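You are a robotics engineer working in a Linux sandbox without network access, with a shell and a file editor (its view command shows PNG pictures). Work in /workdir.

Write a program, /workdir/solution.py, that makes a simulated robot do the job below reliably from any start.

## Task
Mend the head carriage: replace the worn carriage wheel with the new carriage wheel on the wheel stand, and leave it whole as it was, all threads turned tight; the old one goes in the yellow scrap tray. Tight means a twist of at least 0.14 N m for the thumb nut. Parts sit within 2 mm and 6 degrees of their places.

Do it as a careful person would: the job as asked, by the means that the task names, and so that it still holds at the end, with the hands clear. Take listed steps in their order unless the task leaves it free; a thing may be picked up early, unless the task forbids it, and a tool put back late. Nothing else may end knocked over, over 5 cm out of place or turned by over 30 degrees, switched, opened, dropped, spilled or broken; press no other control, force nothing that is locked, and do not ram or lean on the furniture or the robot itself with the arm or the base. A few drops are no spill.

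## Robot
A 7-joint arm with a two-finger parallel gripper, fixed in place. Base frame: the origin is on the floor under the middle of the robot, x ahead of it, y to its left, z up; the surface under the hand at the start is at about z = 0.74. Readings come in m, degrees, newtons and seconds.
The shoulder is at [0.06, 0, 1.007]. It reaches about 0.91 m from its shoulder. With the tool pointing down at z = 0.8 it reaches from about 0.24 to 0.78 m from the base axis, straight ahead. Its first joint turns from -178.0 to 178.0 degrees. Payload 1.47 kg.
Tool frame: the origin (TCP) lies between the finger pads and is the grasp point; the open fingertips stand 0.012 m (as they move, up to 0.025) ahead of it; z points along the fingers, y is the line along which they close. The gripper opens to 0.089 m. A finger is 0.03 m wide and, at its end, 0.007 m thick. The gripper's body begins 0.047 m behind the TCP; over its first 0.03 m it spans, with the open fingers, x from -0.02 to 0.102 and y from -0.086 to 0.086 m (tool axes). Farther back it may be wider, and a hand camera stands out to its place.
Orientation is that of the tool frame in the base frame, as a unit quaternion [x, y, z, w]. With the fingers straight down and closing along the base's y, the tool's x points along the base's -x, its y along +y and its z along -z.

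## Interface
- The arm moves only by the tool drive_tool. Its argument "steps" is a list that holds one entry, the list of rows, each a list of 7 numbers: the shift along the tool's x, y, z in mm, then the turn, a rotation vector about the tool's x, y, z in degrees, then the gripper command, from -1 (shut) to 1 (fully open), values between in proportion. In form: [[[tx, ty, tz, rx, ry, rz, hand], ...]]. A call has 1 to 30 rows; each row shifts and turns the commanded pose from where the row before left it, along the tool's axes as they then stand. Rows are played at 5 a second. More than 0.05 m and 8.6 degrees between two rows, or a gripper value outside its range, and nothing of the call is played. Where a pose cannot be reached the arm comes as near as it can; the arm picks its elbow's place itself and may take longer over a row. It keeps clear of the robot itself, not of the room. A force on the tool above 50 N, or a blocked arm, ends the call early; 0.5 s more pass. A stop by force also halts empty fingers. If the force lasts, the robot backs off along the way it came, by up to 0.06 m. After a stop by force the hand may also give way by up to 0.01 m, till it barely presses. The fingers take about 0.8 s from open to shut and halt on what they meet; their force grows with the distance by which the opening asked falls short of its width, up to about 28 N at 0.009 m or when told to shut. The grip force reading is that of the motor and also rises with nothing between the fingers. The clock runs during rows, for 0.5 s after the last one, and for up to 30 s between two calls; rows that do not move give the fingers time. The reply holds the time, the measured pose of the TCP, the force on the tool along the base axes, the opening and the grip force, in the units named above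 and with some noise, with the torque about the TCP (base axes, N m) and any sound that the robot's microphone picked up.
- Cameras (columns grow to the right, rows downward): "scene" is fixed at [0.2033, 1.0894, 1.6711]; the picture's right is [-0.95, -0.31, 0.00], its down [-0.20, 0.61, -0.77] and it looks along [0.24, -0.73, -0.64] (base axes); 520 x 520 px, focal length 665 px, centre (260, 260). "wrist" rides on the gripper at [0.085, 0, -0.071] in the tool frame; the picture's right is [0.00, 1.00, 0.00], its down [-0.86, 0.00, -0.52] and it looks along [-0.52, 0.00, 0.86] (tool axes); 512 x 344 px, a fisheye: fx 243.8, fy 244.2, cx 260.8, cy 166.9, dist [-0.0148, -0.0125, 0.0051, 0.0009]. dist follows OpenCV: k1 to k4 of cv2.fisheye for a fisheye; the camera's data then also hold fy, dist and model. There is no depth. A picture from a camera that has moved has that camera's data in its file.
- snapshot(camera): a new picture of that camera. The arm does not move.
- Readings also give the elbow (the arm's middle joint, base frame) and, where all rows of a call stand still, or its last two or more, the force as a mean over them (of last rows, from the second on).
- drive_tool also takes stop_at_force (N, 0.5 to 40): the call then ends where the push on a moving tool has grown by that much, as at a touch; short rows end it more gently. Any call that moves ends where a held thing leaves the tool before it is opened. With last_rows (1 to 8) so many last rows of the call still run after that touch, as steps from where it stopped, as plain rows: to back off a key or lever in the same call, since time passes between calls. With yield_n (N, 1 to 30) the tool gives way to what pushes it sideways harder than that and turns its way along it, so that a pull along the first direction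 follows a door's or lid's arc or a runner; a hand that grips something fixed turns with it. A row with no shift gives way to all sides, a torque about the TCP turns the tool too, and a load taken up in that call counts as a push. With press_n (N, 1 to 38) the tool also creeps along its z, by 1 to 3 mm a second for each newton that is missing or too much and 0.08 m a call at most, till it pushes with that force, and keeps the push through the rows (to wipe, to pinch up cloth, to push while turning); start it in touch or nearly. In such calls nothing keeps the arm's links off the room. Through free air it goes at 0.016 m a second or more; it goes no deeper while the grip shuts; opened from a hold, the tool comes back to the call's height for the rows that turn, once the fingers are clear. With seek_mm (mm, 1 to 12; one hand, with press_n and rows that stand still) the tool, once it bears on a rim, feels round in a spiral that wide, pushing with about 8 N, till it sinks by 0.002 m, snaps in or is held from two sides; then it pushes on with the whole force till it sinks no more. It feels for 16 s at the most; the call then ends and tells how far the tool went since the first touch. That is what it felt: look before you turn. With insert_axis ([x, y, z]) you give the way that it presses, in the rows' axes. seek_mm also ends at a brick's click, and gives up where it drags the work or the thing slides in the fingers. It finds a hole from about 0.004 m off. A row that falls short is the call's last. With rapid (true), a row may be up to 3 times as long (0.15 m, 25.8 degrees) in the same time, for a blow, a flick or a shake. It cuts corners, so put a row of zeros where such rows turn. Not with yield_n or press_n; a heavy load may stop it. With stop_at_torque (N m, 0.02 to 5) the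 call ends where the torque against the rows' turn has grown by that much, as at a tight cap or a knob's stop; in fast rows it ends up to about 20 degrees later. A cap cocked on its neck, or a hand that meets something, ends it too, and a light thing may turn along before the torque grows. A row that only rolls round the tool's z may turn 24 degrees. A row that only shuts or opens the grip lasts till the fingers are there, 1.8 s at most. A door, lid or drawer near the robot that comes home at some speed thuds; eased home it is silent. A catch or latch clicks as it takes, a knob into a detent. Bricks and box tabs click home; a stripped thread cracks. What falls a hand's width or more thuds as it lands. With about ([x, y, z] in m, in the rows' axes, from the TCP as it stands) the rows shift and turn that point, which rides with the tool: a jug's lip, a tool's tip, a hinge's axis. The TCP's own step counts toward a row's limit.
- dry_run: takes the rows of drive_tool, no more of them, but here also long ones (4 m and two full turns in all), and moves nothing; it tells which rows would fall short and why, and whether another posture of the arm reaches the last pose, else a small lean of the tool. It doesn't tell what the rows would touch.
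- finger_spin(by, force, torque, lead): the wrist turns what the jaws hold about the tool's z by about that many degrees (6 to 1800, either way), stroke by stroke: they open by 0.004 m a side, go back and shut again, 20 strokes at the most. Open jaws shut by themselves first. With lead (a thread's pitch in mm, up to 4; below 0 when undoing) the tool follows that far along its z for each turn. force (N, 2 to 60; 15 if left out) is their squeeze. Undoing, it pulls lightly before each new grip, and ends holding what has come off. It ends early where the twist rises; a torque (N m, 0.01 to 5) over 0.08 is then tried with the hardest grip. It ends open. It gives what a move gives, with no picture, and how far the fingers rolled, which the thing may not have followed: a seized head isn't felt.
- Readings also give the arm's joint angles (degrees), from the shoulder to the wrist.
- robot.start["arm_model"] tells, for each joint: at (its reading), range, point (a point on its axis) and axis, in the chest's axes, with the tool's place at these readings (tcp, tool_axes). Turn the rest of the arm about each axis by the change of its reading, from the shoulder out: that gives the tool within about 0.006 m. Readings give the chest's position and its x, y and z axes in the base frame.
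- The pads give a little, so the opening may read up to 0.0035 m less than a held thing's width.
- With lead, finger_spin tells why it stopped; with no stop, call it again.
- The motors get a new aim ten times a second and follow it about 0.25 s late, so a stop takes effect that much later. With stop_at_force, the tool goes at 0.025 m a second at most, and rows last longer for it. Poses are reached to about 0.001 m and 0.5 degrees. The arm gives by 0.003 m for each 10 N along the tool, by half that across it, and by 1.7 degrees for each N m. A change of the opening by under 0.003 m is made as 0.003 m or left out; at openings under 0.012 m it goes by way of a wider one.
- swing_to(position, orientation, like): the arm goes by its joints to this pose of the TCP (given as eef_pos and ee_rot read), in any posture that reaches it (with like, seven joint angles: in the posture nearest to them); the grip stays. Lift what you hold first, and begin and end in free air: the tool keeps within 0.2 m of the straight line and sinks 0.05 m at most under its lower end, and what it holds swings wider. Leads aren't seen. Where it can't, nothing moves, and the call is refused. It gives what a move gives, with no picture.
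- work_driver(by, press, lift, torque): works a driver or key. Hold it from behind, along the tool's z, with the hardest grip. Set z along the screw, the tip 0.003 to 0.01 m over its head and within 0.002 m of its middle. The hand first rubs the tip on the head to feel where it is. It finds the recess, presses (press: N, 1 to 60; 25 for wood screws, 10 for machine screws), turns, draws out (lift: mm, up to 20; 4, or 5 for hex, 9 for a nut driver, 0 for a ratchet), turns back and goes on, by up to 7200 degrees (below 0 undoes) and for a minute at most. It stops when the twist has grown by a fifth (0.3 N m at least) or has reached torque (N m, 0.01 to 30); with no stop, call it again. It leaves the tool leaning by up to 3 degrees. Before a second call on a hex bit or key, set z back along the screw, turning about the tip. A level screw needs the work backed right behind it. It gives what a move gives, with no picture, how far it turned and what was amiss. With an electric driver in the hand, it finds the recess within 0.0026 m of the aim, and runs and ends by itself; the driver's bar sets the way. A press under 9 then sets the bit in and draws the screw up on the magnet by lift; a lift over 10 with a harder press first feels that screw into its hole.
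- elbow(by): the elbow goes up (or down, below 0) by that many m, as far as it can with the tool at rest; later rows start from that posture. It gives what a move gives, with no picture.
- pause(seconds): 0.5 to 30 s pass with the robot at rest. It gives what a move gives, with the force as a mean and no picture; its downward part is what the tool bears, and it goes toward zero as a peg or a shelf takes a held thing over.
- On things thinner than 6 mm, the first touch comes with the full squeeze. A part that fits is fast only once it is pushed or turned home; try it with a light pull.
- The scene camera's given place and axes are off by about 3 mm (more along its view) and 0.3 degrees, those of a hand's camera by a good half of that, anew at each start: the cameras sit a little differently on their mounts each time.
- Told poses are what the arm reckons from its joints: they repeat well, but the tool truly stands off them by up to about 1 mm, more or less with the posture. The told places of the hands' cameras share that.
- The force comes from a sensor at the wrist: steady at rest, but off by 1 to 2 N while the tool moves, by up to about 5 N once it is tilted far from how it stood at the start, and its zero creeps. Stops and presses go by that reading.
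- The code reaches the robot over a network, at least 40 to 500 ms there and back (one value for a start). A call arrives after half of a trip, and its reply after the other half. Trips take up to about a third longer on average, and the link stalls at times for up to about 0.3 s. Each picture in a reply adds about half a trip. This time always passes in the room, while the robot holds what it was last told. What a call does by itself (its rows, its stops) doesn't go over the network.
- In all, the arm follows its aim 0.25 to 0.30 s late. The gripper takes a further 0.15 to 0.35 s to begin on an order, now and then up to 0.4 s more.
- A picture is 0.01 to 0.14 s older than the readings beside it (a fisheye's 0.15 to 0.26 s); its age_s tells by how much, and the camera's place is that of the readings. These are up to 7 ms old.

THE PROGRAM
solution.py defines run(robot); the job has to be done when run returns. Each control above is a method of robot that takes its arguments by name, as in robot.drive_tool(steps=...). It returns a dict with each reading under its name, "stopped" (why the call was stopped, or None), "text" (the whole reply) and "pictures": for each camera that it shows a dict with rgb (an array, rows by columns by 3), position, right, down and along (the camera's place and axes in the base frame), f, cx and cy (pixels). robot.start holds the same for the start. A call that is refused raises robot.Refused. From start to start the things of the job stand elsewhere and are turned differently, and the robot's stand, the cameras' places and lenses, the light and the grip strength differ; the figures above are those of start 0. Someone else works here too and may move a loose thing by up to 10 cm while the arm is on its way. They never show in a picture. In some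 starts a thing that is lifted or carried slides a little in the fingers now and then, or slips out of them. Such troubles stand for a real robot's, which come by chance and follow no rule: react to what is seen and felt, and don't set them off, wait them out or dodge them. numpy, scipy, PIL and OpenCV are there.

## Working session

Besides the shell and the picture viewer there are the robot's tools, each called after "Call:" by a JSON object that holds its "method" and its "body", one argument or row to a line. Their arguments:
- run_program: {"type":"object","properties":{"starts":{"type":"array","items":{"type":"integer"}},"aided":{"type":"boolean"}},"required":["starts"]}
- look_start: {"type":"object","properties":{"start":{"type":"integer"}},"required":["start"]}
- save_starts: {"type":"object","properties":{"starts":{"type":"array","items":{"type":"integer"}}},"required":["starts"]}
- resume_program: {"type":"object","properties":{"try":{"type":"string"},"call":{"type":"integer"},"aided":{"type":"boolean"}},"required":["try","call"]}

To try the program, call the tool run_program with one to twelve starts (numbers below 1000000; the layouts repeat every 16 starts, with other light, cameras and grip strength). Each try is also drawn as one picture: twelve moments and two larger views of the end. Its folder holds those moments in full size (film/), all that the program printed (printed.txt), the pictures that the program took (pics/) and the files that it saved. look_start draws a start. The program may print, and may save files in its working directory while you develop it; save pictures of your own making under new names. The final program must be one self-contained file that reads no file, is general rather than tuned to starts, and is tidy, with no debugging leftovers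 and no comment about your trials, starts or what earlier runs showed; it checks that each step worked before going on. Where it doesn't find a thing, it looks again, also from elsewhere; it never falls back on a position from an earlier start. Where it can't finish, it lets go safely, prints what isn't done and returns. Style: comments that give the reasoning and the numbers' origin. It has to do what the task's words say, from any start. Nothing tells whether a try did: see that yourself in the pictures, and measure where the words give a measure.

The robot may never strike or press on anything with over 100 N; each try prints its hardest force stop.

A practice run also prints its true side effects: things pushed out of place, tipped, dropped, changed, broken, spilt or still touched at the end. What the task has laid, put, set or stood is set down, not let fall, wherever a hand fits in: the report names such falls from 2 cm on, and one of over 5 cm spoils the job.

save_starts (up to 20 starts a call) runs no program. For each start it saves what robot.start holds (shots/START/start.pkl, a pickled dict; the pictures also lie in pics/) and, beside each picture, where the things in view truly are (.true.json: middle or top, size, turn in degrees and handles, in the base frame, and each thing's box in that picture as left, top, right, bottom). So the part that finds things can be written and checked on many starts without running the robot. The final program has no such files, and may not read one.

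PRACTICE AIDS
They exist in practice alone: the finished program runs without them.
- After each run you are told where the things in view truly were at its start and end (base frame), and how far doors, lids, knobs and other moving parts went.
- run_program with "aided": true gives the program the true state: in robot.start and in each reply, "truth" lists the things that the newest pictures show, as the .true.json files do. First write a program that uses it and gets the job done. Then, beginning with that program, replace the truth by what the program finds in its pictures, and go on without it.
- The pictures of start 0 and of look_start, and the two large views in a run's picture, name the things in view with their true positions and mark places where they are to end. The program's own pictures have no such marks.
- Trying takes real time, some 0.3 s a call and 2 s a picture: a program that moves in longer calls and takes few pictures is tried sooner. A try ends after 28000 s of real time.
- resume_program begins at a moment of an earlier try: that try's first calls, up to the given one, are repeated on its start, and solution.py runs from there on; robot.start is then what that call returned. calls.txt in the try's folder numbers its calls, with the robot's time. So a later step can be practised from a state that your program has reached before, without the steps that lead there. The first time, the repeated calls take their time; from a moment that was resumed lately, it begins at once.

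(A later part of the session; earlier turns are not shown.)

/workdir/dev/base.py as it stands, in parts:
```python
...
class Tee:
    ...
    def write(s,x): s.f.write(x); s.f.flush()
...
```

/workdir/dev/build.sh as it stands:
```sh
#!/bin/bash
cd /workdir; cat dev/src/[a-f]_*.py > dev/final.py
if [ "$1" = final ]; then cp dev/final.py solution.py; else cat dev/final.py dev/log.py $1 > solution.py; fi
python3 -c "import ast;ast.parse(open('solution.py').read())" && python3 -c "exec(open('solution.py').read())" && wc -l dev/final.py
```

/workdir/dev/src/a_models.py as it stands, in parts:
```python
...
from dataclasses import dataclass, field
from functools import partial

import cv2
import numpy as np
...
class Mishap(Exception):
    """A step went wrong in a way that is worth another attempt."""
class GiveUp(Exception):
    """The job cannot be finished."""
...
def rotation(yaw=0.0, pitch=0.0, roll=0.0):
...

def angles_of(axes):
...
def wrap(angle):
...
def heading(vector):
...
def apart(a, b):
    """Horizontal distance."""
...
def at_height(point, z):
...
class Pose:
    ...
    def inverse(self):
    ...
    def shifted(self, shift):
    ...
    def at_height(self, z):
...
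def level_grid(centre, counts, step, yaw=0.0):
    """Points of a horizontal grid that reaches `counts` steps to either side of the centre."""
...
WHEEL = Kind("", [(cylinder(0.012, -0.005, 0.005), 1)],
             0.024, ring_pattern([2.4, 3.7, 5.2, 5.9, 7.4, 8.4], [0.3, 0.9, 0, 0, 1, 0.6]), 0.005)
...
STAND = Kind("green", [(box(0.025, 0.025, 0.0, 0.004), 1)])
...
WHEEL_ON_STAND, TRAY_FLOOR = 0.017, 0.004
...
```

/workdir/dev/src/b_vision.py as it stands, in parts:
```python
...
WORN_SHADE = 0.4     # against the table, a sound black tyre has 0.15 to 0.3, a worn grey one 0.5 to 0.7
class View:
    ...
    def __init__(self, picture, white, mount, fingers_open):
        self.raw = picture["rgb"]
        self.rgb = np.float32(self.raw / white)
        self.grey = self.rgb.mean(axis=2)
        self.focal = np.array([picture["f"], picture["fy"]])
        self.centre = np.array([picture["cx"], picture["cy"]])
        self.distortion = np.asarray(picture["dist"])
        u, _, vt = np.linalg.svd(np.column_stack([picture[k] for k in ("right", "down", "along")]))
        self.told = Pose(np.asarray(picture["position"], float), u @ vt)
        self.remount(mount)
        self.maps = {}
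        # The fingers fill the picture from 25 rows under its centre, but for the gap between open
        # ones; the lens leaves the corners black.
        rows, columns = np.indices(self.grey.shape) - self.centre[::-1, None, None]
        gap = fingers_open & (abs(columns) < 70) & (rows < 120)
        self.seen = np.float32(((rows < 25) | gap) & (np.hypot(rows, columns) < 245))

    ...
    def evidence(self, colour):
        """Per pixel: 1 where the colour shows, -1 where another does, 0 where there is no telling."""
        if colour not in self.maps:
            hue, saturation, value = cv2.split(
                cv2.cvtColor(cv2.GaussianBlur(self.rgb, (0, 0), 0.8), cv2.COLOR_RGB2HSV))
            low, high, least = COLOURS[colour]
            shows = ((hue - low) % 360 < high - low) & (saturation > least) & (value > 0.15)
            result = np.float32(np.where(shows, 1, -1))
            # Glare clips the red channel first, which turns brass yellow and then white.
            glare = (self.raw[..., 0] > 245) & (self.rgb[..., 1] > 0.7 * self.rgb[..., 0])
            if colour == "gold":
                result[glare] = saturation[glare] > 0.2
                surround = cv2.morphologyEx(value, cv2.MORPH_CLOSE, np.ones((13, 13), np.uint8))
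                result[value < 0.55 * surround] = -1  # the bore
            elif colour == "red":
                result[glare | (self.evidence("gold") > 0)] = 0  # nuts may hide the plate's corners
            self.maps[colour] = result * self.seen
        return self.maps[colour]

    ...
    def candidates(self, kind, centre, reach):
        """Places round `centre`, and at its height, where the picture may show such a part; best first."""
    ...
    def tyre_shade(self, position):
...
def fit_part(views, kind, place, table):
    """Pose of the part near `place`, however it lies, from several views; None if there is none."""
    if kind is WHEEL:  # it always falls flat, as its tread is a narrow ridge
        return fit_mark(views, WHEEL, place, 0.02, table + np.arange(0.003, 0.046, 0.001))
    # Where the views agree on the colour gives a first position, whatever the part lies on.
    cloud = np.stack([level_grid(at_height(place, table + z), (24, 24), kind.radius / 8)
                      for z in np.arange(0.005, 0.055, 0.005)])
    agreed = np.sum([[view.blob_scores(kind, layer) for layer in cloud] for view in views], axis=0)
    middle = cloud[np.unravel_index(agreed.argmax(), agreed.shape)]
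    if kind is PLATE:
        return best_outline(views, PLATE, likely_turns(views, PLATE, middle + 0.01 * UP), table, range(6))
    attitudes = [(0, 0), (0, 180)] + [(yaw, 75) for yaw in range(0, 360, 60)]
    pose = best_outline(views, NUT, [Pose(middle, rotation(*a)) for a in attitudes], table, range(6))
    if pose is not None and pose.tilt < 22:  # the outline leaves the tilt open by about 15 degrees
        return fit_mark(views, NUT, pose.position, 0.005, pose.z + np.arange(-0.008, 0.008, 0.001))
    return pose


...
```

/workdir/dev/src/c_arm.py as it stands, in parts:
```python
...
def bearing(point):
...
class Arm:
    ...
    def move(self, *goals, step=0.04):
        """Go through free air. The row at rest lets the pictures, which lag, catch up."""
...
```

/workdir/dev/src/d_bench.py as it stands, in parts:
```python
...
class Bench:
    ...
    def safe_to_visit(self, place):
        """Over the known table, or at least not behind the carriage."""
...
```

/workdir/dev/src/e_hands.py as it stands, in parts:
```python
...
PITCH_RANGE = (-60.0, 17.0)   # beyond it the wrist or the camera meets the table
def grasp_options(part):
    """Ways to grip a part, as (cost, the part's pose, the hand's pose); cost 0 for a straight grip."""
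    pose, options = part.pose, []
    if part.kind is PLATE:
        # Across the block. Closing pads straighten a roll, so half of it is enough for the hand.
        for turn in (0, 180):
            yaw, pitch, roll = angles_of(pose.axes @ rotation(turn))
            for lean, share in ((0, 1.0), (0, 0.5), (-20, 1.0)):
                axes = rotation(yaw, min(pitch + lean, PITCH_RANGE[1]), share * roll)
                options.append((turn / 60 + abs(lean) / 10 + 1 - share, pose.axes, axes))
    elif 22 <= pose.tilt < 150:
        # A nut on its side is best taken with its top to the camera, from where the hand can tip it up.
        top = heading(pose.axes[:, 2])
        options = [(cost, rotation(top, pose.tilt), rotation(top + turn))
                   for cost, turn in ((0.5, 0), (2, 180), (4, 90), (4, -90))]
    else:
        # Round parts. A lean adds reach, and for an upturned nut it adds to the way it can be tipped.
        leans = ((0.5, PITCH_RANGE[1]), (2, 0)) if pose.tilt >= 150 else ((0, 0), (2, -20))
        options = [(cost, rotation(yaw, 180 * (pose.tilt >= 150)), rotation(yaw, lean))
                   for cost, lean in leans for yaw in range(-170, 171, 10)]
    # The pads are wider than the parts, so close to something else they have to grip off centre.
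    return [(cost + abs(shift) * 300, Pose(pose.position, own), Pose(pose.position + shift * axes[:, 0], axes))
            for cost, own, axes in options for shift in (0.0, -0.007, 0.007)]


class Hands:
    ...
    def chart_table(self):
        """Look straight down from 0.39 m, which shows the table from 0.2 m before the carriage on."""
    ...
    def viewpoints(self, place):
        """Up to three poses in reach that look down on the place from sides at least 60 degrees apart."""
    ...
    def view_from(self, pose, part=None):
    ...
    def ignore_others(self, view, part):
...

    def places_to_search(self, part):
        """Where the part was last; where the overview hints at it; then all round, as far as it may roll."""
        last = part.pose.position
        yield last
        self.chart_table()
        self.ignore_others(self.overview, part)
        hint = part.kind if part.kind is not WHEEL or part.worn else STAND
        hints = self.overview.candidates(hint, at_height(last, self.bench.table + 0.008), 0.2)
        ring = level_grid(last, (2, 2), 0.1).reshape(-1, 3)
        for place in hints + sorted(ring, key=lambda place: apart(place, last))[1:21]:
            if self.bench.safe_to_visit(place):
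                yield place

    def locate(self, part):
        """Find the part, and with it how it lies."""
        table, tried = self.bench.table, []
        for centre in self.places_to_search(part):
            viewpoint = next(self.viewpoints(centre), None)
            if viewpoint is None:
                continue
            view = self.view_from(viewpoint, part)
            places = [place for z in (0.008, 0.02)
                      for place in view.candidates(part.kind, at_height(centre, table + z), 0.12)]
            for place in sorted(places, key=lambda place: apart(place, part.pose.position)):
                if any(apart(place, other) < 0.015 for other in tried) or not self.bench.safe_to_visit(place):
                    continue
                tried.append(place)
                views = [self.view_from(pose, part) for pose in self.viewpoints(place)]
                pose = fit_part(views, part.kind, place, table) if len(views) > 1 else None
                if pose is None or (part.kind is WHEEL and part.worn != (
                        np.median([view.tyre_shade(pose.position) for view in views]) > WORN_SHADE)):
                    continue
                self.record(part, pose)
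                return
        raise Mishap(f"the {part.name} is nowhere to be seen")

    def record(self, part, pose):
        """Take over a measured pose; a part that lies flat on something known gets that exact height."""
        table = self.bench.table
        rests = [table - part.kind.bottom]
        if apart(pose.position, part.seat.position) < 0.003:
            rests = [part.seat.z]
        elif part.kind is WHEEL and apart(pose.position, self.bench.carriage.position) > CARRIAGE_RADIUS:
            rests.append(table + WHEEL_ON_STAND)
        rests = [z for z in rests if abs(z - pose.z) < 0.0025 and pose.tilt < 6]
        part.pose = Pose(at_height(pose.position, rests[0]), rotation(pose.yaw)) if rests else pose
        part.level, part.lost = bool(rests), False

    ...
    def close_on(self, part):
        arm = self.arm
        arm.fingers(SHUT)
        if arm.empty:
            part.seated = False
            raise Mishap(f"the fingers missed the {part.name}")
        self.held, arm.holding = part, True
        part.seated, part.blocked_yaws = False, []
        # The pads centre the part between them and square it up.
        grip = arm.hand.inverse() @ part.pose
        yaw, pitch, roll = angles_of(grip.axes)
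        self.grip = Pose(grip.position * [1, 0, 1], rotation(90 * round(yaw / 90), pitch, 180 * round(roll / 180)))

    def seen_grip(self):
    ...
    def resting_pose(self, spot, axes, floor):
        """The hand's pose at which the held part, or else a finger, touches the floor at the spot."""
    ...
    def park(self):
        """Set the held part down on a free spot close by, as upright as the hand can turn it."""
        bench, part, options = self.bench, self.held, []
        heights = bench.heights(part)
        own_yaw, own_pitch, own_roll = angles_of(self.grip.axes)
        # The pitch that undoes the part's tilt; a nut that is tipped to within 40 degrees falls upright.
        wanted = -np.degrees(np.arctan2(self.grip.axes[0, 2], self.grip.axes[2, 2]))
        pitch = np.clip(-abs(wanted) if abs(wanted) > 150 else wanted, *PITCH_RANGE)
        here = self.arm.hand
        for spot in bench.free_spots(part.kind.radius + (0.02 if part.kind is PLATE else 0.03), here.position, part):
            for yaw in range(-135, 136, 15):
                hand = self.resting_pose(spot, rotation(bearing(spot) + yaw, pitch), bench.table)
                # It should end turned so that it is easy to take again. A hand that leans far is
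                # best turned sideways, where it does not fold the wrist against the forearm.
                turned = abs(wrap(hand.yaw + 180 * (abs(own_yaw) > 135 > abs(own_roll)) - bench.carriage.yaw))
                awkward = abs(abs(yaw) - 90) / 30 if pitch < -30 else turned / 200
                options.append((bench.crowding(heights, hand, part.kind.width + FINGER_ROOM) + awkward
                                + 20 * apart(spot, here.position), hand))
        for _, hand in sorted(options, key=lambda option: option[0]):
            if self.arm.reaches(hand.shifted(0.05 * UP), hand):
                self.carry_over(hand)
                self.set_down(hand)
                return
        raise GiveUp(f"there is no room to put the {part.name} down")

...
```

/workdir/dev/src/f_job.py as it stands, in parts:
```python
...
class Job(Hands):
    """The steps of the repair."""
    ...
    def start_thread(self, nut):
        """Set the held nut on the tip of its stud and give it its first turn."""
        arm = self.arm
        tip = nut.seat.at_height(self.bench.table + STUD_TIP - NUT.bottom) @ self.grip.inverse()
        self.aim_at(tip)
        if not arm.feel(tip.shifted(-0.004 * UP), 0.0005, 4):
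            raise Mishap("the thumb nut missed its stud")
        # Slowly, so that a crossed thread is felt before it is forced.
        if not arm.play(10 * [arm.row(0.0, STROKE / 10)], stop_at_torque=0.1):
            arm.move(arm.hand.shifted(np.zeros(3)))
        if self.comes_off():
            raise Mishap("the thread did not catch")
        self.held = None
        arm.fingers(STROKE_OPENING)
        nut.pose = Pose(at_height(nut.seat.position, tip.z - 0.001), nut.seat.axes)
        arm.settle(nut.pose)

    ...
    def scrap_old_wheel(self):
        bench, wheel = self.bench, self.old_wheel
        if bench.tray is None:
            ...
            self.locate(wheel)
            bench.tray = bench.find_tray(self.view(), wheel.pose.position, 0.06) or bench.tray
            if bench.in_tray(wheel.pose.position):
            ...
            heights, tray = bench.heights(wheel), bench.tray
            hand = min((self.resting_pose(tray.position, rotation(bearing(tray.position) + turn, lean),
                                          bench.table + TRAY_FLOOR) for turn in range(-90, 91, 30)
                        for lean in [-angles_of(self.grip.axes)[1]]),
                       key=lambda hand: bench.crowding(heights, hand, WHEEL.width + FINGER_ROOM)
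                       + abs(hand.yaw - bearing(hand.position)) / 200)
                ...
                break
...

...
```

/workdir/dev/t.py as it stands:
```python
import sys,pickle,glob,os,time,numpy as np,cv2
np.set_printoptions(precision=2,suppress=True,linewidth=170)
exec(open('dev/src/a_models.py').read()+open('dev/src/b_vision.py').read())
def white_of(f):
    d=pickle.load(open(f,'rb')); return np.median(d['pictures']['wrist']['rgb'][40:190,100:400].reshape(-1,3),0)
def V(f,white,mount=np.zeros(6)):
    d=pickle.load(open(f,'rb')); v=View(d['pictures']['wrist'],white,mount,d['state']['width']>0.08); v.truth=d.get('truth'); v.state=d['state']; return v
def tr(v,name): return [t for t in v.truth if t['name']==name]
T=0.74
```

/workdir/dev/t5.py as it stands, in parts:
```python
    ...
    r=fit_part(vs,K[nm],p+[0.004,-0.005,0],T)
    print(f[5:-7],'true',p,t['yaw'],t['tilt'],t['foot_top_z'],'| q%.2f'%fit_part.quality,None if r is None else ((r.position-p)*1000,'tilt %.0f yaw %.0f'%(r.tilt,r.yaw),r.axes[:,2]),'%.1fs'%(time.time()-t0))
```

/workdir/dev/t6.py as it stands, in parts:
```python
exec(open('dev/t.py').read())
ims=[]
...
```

```bash
cd /workdir && python3 - <<'EOF'
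s=open('dev/src/b_vision.py').read()
s=s.replace('''            # Glare clips the red channel first, which turns brass yellow and then white.
            glare = (self.raw[..., 0] > 245) & (self.rgb[..., 1] > 0.7 * self.rgb[..., 0])
''','''            # Glare clips the red channel first, which turns brass a paler yellow than the tray, then white.
            glare = (value > 1.15) & (self.rgb[..., 1] > 0.7 * value) & (saturation < 0.69)
''')
s=s.replace('''        self.raw = picture["rgb"]
        self.rgb = np.float32(self.raw / white)
''','''        self.rgb = np.float32(picture["rgb"] / white)
''')
s=s.replace('''    middle = cloud[np.unravel_index(agreed.argmax(), agreed.shape)]
''','''    if agreed.max() < 0.25 * len(views):  # no more than the corner of something larger would give
        return None
    middle = cloud[np.unravel_index(agreed.argmax(), agreed.shape)]
''')
open('dev/src/b_vision.py','w').write(s)
s=open('dev/t.py').read()
s=s.replace("v.truth=d.get('truth')","v.raw=d['pictures']['wrist']['rgb']; v.truth=d.get('truth')")
open('dev/t.py','w').write(s)
EOF
python3 dev/t6.py; sed -i "s/'| q%.2f'%fit_part.quality,/'|',/" dev/t5.py; python3 dev/t5.py
```

```text
2 [(8, (0, 2))] 0.81 [  1.    4.6 -12. ] -89.96184905699039 0.7
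3 [(10, (0, 2)), (444, (-69, 500))] 0.80 [  0.05   5.44 -12.  ] -90.11315803845292 1.0
4 [(10, (0, 2)), (440, None), (198, (-16, 210))] 0.83 [  1.     5.93 -12.  ] -90.05283686513106 1.2
5 [(8, (0, 1)), (439, None)] 0.76 [ -0.47   1.87 -12.  ] -90.20973257029188 0.9
6 [(8, (0, 3)), (440, None)] 0.77 [ -0.28   6.01 -12.  ] -89.65580136765885 0.9
7 [(8, (0, 3)), (439, None)] 0.82 [ -1.32   6.11 -12.  ] -90.1274508030642 1.0
8 [(8, (0, 1))] 0.78 [ -1.54   1.45 -12.  ] -90.11527389933065 0.7
9 [(10, (0, 3)), (440, None)] 0.81 [  2.56   2.6  -12.  ] -90.28694450670484 1.0
11 [(10, (0, 2)), (438, None)] 0.84 [  0.28   5.23 -12.  ] -89.66958152460178 1.0
13 [(10, (1, 3)), (440, None)] 0.81 [  0.08   4.54 -12.  ] -89.84983007768069 1.0
14 [(10, (0, 1)), (440, (-64, 504))] 0.84 [  1.48   3.66 -12.  ] -90.12243831499504 1.0
15 [(8, (0, 1)), (444, None)] 0.73 [  0.09   0.59 -12.  ] -70.94742410279177 1.1
015_start5/side1 true [0.56 0.26 0.75] 89.0 90 [0.735, 0.77] | (array([-2.77,  0.1 , -0.26]), 'tilt 85 yaw 106', array([-1.  ,  0.01,  0.09])) 1.9s
015_start5/flip1 true [0.55 0.25 0.75] 136.0 180 [0.74, 0.754] | (array([-0.36,  0.05, -2.71]), 'tilt 177 yaw -156', array([-0.05, -0.01, -1.  ])) 1.9s
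015_start5/side2 true [0.56 0.26 0.75] 90.0 90 [0.735, 0.77] | (array([ 1.8 , -0.95, -0.27]), 'tilt 96 yaw 100', array([ 0.99, -0.01, -0.1 ])) 1.7s
015_start5/back true [0.55 0.26 0.75] 44.0 0 [0.74, 0.754] | (array([-0.05, -0.56,  2.07]), 'tilt 0 yaw 0', array([0., 0., 1.])) 1.7s
015_start5/oncar true [0.69 0.04 0.75] 20.0 35 [0.739, 0.77] | (array([-1.49,  0.18,  1.27]), 'tilt 41 yaw 137', array([-0.56,  0.34,  0.76])) 2.1s
015_start5/wflat true [0.56 0.26 0.74] -90.0 0 [0.74, 0.75] | (array([ 0. , -0.2, -1. ]), 'tilt 0 yaw 0', array([0., 0., 1.])) 1.4s
015_start5/wside true [0.58 0.26 0.74] -96.0 0 [0.74, 0.75] | (array([ 0.4, -1. ,  0. ]), 'tilt 0 yaw 0', array([0., 0., 1.])) 1.0s
015_start5/pflat true [0.57 0.07 0.75] -90.0 0 [0.74, 0.767] | (array([ 7.31, -0.63,  5.61]), 'tilt 0 yaw 0', array([-0.  , -0.01,  1.  ])) 2.2s
015_start5/paskew true [0.7  0.09 0.77] -69.0 25 [0.74, 0.809] | (array([10.33, -1.55, 11.08]), 'tilt 32 yaw -101', array([-0.19, -0.49,  0.85])) 2.3s
016_start2/side1 true [0.61 0.15 0.75] 90.0 90 [0.736, 0.769] | (array([-3.52, -0.77,  0.81]), 'tilt 85 yaw 113', array([-1.  ,  0.02,  0.09])) 1.3s
016_start2/flip1 true [0.6  0.16 0.75] 127.0 180 [0.74, 0.754] | (array([-0.59, -0.48, -2.7 ]), 'tilt 177 yaw -159', array([-0.05,  0.01, -1.  ])) 1.6s
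016_start2/side2 true [0.61 0.16 0.75] 90.0 90 [0.735, 0.769] | (array([ 1.16, -0.86, -0.02]), 'tilt 96 yaw -143', array([ 0.99, -0.  , -0.1 ])) 1.2s
016_start2/back true [0.6  0.16 0.75] 37.0 0 [0.74, 0.754] | (array([ 0.3 , -0.38,  3.33]), 'tilt 0 yaw 0', array([0., 0., 1.])) 1.7s
016_start2/oncar true [0.65 0.05 0.75] -15.0 0 [0.74, 0.754] | (array([ 0.2 , -0.3 ,  3.55]), 'tilt 0 yaw 0', array([0., 0., 1.])) 1.2s
016_start2/wflat true [0.6  0.16 0.74] -90.0 0 [0.74, 0.75] | (array([-0.8, -1. ,  0. ]), 'tilt 0 yaw 0', array([0., 0., 1.])) 0.9s
016_start2/wside true [0.6  0.14 0.74] -88.0 0 [0.74, 0.75] | (array([-0.4, -0.2,  1. ]), 'tilt 0 yaw 0', array([0., 0., 1.])) 0.9s
016_start2/pflat true [ 0.62 -0.03  0.75] -90.0 0 [0.74, 0.767] | (array([ 7.36, -0.17,  5.64]), 'tilt 0 yaw -0', array([ 0., -0.,  1.])) 1.6s
016_start2/paskew true [ 0.75 -0.01  0.77] -66.0 36 [0.727, 0.811] | (array([ 6.52, -2.33,  5.35]), 'tilt 39 yaw 15', array([-0.04, -0.62,  0.78])) 1.9s
012_start4/los true [0.64 0.11 0.75] 49.0 0 [0.74, 0.754] | (array([ 0.5 , -0.89,  1.67]), 'tilt 0 yaw 0', array([0., 0., 1.])) 1.2s
012_start7/los true [0.65 0.2  0.75] -64.0 0 [0.744, 0.754] | (array([-0.8,  1. , -1. ]), 'tilt 0 yaw 0', array([0., 0., 1.])) 1.0s
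```

```bash
cd /workdir && python3 - <<'EOF'
s=open('dev/src/e_hands.py').read()
def rep(a,b):
    global s
    assert s.count(a)==1,(s.count(a),a)
    s=s.replace(a,b)
rep('''                axes = rotation(yaw, min(pitch + lean, PITCH_RANGE[1]), share * roll)
                options.append((turn / 60 + abs(lean) / 10 + 1 - share, pose.axes, axes))
''','''                options.append((turn / 60 + abs(lean) / 10 + 1 - share,
                                rotation(yaw, pitch, share * roll) @ rotation(turn),
                                rotation(yaw, min(pitch + lean, PITCH_RANGE[1]), share * roll)))
''')
rep('''        # The pads centre the part between them and square it up.
        grip = arm.hand.inverse() @ part.pose
        yaw, pitch, roll = angles_of(grip.axes)
        self.grip = Pose(grip.position * [1, 0, 1], rotation(90 * round(yaw / 90), pitch, 180 * round(roll / 180)))
''','''        grip = arm.hand.inverse() @ part.pose
        self.grip = Pose(grip.position * [1, 0, 1], grip.axes)  # the pads centre it between them
''')
rep('''        own_yaw, own_pitch, own_roll = angles_of(self.grip.axes)
        # The pitch that undoes the part's tilt; a nut that is tipped to within 40 degrees falls upright.
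        wanted = -np.degrees(np.arctan2(self.grip.axes[0, 2], self.grip.axes[2, 2]))
        pitch = np.clip(-abs(wanted) if abs(wanted) > 150 else wanted, *PITCH_RANGE)
''','''        # The pitch that undoes the part's tilt; a nut that is tipped to within 40 degrees falls upright.
        x, y, z = top = self.grip.axes[:, 2]
        tilt = 180 if z < -0.85 else 0 if abs(y) > 0.7 else np.degrees(np.arctan2(x, z))
        pitch = np.clip(-tilt, *PITCH_RANGE)
        front = top if abs(z) < 0.8 else self.grip.axes[:, 0]
''')
rep('''                turned = abs(wrap(hand.yaw + 180 * (abs(own_yaw) > 135 > abs(own_roll)) - bench.carriage.yaw))
''','''                turned = abs(wrap(heading(hand.axes @ front) - bench.carriage.yaw))
''')
a=s.index("    def places_to_search"); b=s.index("    def record(")
s=s[:a]+'''    def places_to_search(self, part):
        """Where the part was last; where the overview hints at it; then all round, as far as it may roll."""
        last = part.pose.position
        yield last
        self.chart_table()
        self.ignore_others(self.overview, part)
        hint = part.kind if part.kind is not WHEEL or part.worn else STAND
        hints = self.overview.candidates(hint, at_height(last, self.bench.table + 0.008), 0.2)
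        ring = level_grid(last, (2, 2), 0.1).reshape(-1, 3)
        for place in hints + sorted(ring, key=lambda place: apart(place, last))[1:21]:
            if self.bench.safe_to_visit(place):
                yield place

    def sightings(self, part):
        """Places at which a single picture seems to show the part."""
        found = []
        for centre in self.places_to_search(part):
            for viewpoint in islice(self.viewpoints(centre), 1):
                view = self.view_from(viewpoint, part)
                places = [place for z in (0.008, 0.02) for place in
                          view.candidates(part.kind, at_height(centre, self.bench.table + z), 0.12)]
                for place in sorted(places, key=lambda place: apart(place, part.pose.position)):
                    if self.bench.safe_to_visit(place) and all(apart(place, other) > 0.015 for other in found):
                        found.append(place)
                        yield place

    def locate(self, part):
        """Find the part, and with it how it lies. It may be moved during a search, so there are two."""
        for place in chain(self.sightings(part), self.sightings(part)):
            views = [self.view_from(pose, part) for pose in self.viewpoints(place)]
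            pose = fit_part(views, part.kind, place, self.bench.table) if len(views) > 1 else None
            if pose is not None and (part.kind is not WHEEL or part.worn == (
                    np.median([view.tyre_shade(pose.position) for view in views]) > WORN_SHADE)):
                self.record(part, pose)
                return
        raise GiveUp(f"the {part.name} is nowhere to be seen")

'''+s[b:]
open('dev/src/e_hands.py','w').write(s)
s=open('dev/src/f_job.py').read()
rep('''            arm.move(arm.hand.shifted(np.zeros(3)))
''','''            arm.move(Pose(arm.hand.position, tip.axes))
            raise Mishap("the thread is crossed")
''')
rep("wheel.pose.position, 0.06) or","wheel.pose.position, 0.15) or")
rep('''            hand = min((self.resting_pose(tray.position, rotation(bearing(tray.position) + turn, lean),
                                          bench.table + TRAY_FLOOR) for turn in range(-90, 91, 30)
                        for lean in [-angles_of(self.grip.axes)[1]]),
''','''            lean = -angles_of(self.grip.axes)[1]
            hand = min((self.resting_pose(tray.position, rotation(bearing(tray.position) + turn, lean),
                                          bench.table + TRAY_FLOOR) for turn in range(-90, 91, 30)),
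''')
open('dev/src/f_job.py','w').write(s)
s=open('dev/src/a_models.py').read()
rep("from functools import partial\n","from functools import partial\nfrom itertools import chain, islice\n")
open('dev/src/a_models.py','w').write(s)
EOF
cat > dev/x_short.py <<'EOF'
_steps=Job.steps
Job.steps=lambda s:_steps(s)[:2]
EOF
dev/build.sh dev/x_short.py
```

```text
1333 dev/final.py
```

Call:
{"method": "run_program", "body": {
  "starts": [0,8],
  "aided": true
}}

```text
start 0: the program ran to its end; ended at 400 s after 166 calls; force stops 0; side effects: none; picture: runs/017_start0/film.png
truly, at the start (base frame, m): carriage wheel middle [0.566, 0.166, 0.759], turned -90.0 degrees; carriage wheel middle [0.403, -0.022, 0.757], turned -59.0 degrees; front plate middle [0.536, 0.138, 0.778], turned -90.0 degrees; thumb nut middle [0.566, 0.166, 0.78], turned -90.0 degrees; thumb nut middle [0.566, 0.11, 0.78], turned -90.0 degrees; thumb nut middle [0.505, 0.138, 0.78], turned -90.0 degrees; worn carriage wheel middle [0.505, 0.138, 0.759], turned -90.0 degrees; yellow scrap tray top [0.545, 0.368, 0.744], turned -90.0 degrees; wheel stand middle [0.403, -0.022, 0.748], turned -59.0 degrees; scrap tray middle [0.545, 0.368, 0.752], turned -90.0 degrees
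truly, at the end (base frame, m): carriage wheel middle [0.566, 0.166, 0.759], turned -90.0 degrees; carriage wheel middle [0.566, 0.11, 0.759], turned -90.0 degrees; carriage wheel middle [0.403, -0.022, 0.757], turned -59.0 degrees; front plate middle [0.535, 0.138, 0.778], turned -90.0 degrees; thumb nut middle [0.566, 0.166, 0.78], turned -90.0 degrees; thumb nut middle [0.535, 0.017, 0.747], turned -124.0 degrees; thumb nut middle [0.505, 0.138, 0.78], turned -90.0 degrees; worn carriage wheel middle [0.505, 0.138, 0.759], turned -90.0 degrees; yellow scrap tray top [0.545, 0.368, 0.744], turned -90.0 degrees; blue stepper driver middle [0.56, -0.145, 0.755], turned -90.0 degrees; gold stepper driver middle [0.508, -0.145, 0.755], turned -90.0 degrees; wheel stand middle [0.403, -0.022, 0.748], turned -59.0 degrees; antistatic mat middle [0.56, -0.17, 0.742], turned -90.0 degrees; gold stepper driver middle [0.56, -0.195, 0.755], turned -90.0 degrees; blue stepper driver middle [0.508, -0.195, 0.755], turned -90.0 degrees; blue stepper driver middle [0.612, -0.195, 0.755], turned -90.0 degrees
The new wheel is in, the carriage is whole and tight, the worn wheel is in the tray.

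start 8: the program ran to its end; ended at 545 s after 290 calls; force stops 0; side effects: none; picture: runs/017_start8/film.png
truly, at the start (base frame, m): carriage wheel middle [0.716, 0.016, 0.759], turned -90.0 degrees; carriage wheel middle [0.782, -0.16, 0.757], turned -105.0 degrees; front plate middle [0.686, -0.012, 0.778], turned -90.0 degrees; thumb nut middle [0.716, 0.016, 0.78], turned -90.0 degrees; thumb nut middle [0.716, -0.04, 0.78], turned -90.0 degrees; thumb nut middle [0.655, -0.012, 0.78], turned -90.0 degrees; worn carriage wheel middle [0.655, -0.012, 0.759], turned -90.0 degrees; yellow scrap tray top [0.695, 0.218, 0.744], turned -90.0 degrees; gold stepper driver middle [0.658, -0.295, 0.755], turned -90.0 degrees; blue stepper driver middle [0.658, -0.345, 0.755], turned -90.0 degrees; blue stepper driver middle [0.71, -0.295, 0.755], turned -90.0 degrees
truly, at the end (base frame, m): carriage wheel middle [0.716, 0.016, 0.759], turned -90.0 degrees; carriage wheel middle [0.782, -0.16, 0.757], turned -105.0 degrees; front plate middle [0.686, -0.012, 0.778], turned -90.0 degrees; thumb nut middle [0.716, 0.016, 0.78], turned -90.0 degrees; thumb nut middle [0.685, -0.122, 0.747], turned 92.0 degrees; thumb nut middle [0.655, -0.012, 0.78], turned -90.0 degrees; worn carriage wheel middle [0.655, -0.012, 0.759], turned -90.0 degrees; yellow scrap tray top [0.695, 0.218, 0.744], turned -90.0 degrees; wheel stand middle [0.782, -0.16, 0.748], turned -105.0 degrees; blue stepper driver middle [0.71, -0.295, 0.755], turned -90.0 degrees; gold stepper driver middle [0.658, -0.295, 0.755], turned -90.0 degrees; antistatic mat middle [0.71, -0.32, 0.742], turned -90.0 degrees; gold stepper driver middle [0.71, -0.345, 0.755],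 turned -90.0 degrees; blue stepper driver middle [0.658, -0.345, 0.755], turned -90.0 degrees; blue stepper driver middle [0.762, -0.345, 0.755], turned -90.0 degrees; carriage leaflet middle [1.022, -0.056, 0.873], turned -97.0 degrees
Stopped: it does not come right. Not done: take off thumb nut 1.
```

```bash
cd /workdir; ls; ls dev dev/src runs; wc -l dev/src/*
```

```text
dev
pics
runs
shots
solution.py
start0
tmp
dev:
base.py
build.sh
cam.py
crops.py
e1.py
e10.py
e11.py
e12.py
e2.py
e3.py
e4.py
e5.py
e6.py
e7.py
e8.py
e9.py
f.sh
final.py
log.py
mont.py
src
t.py
t1.py
t2.py
t3.py
t4.py
t5.py
t6.py
x_short.py
zoom.py

dev/src:
a_models.py
b_vision.py
c_arm.py
d_bench.py
e_hands.py
f_job.py

runs:
002_start0
003_start0
004_start0
005_start0
006_start0
007_start0
008_start11
008_start13
008_start14
008_start15
008_start2
008_start3
008_start4
008_start5
008_start6
008_start7
008_start8
008_start9
009_start0
010_start0
011_start0
011_start14
011_start2
011_start5
012_start0
012_start1
012_start10
012_start13
012_start14
012_start2
012_start3
012_start4
012_start5
012_start6
012_start7
012_start9
013_start3
014_start1
015_start5
016_start2
017_start0
017_start8
  197 dev/src/a_models.py
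  260 dev/src/b_vision.py
  131 dev/src/c_arm.py
   92 dev/src/d_bench.py
  287 dev/src/e_hands.py
  366 dev/src/f_job.py
 1333 total
```

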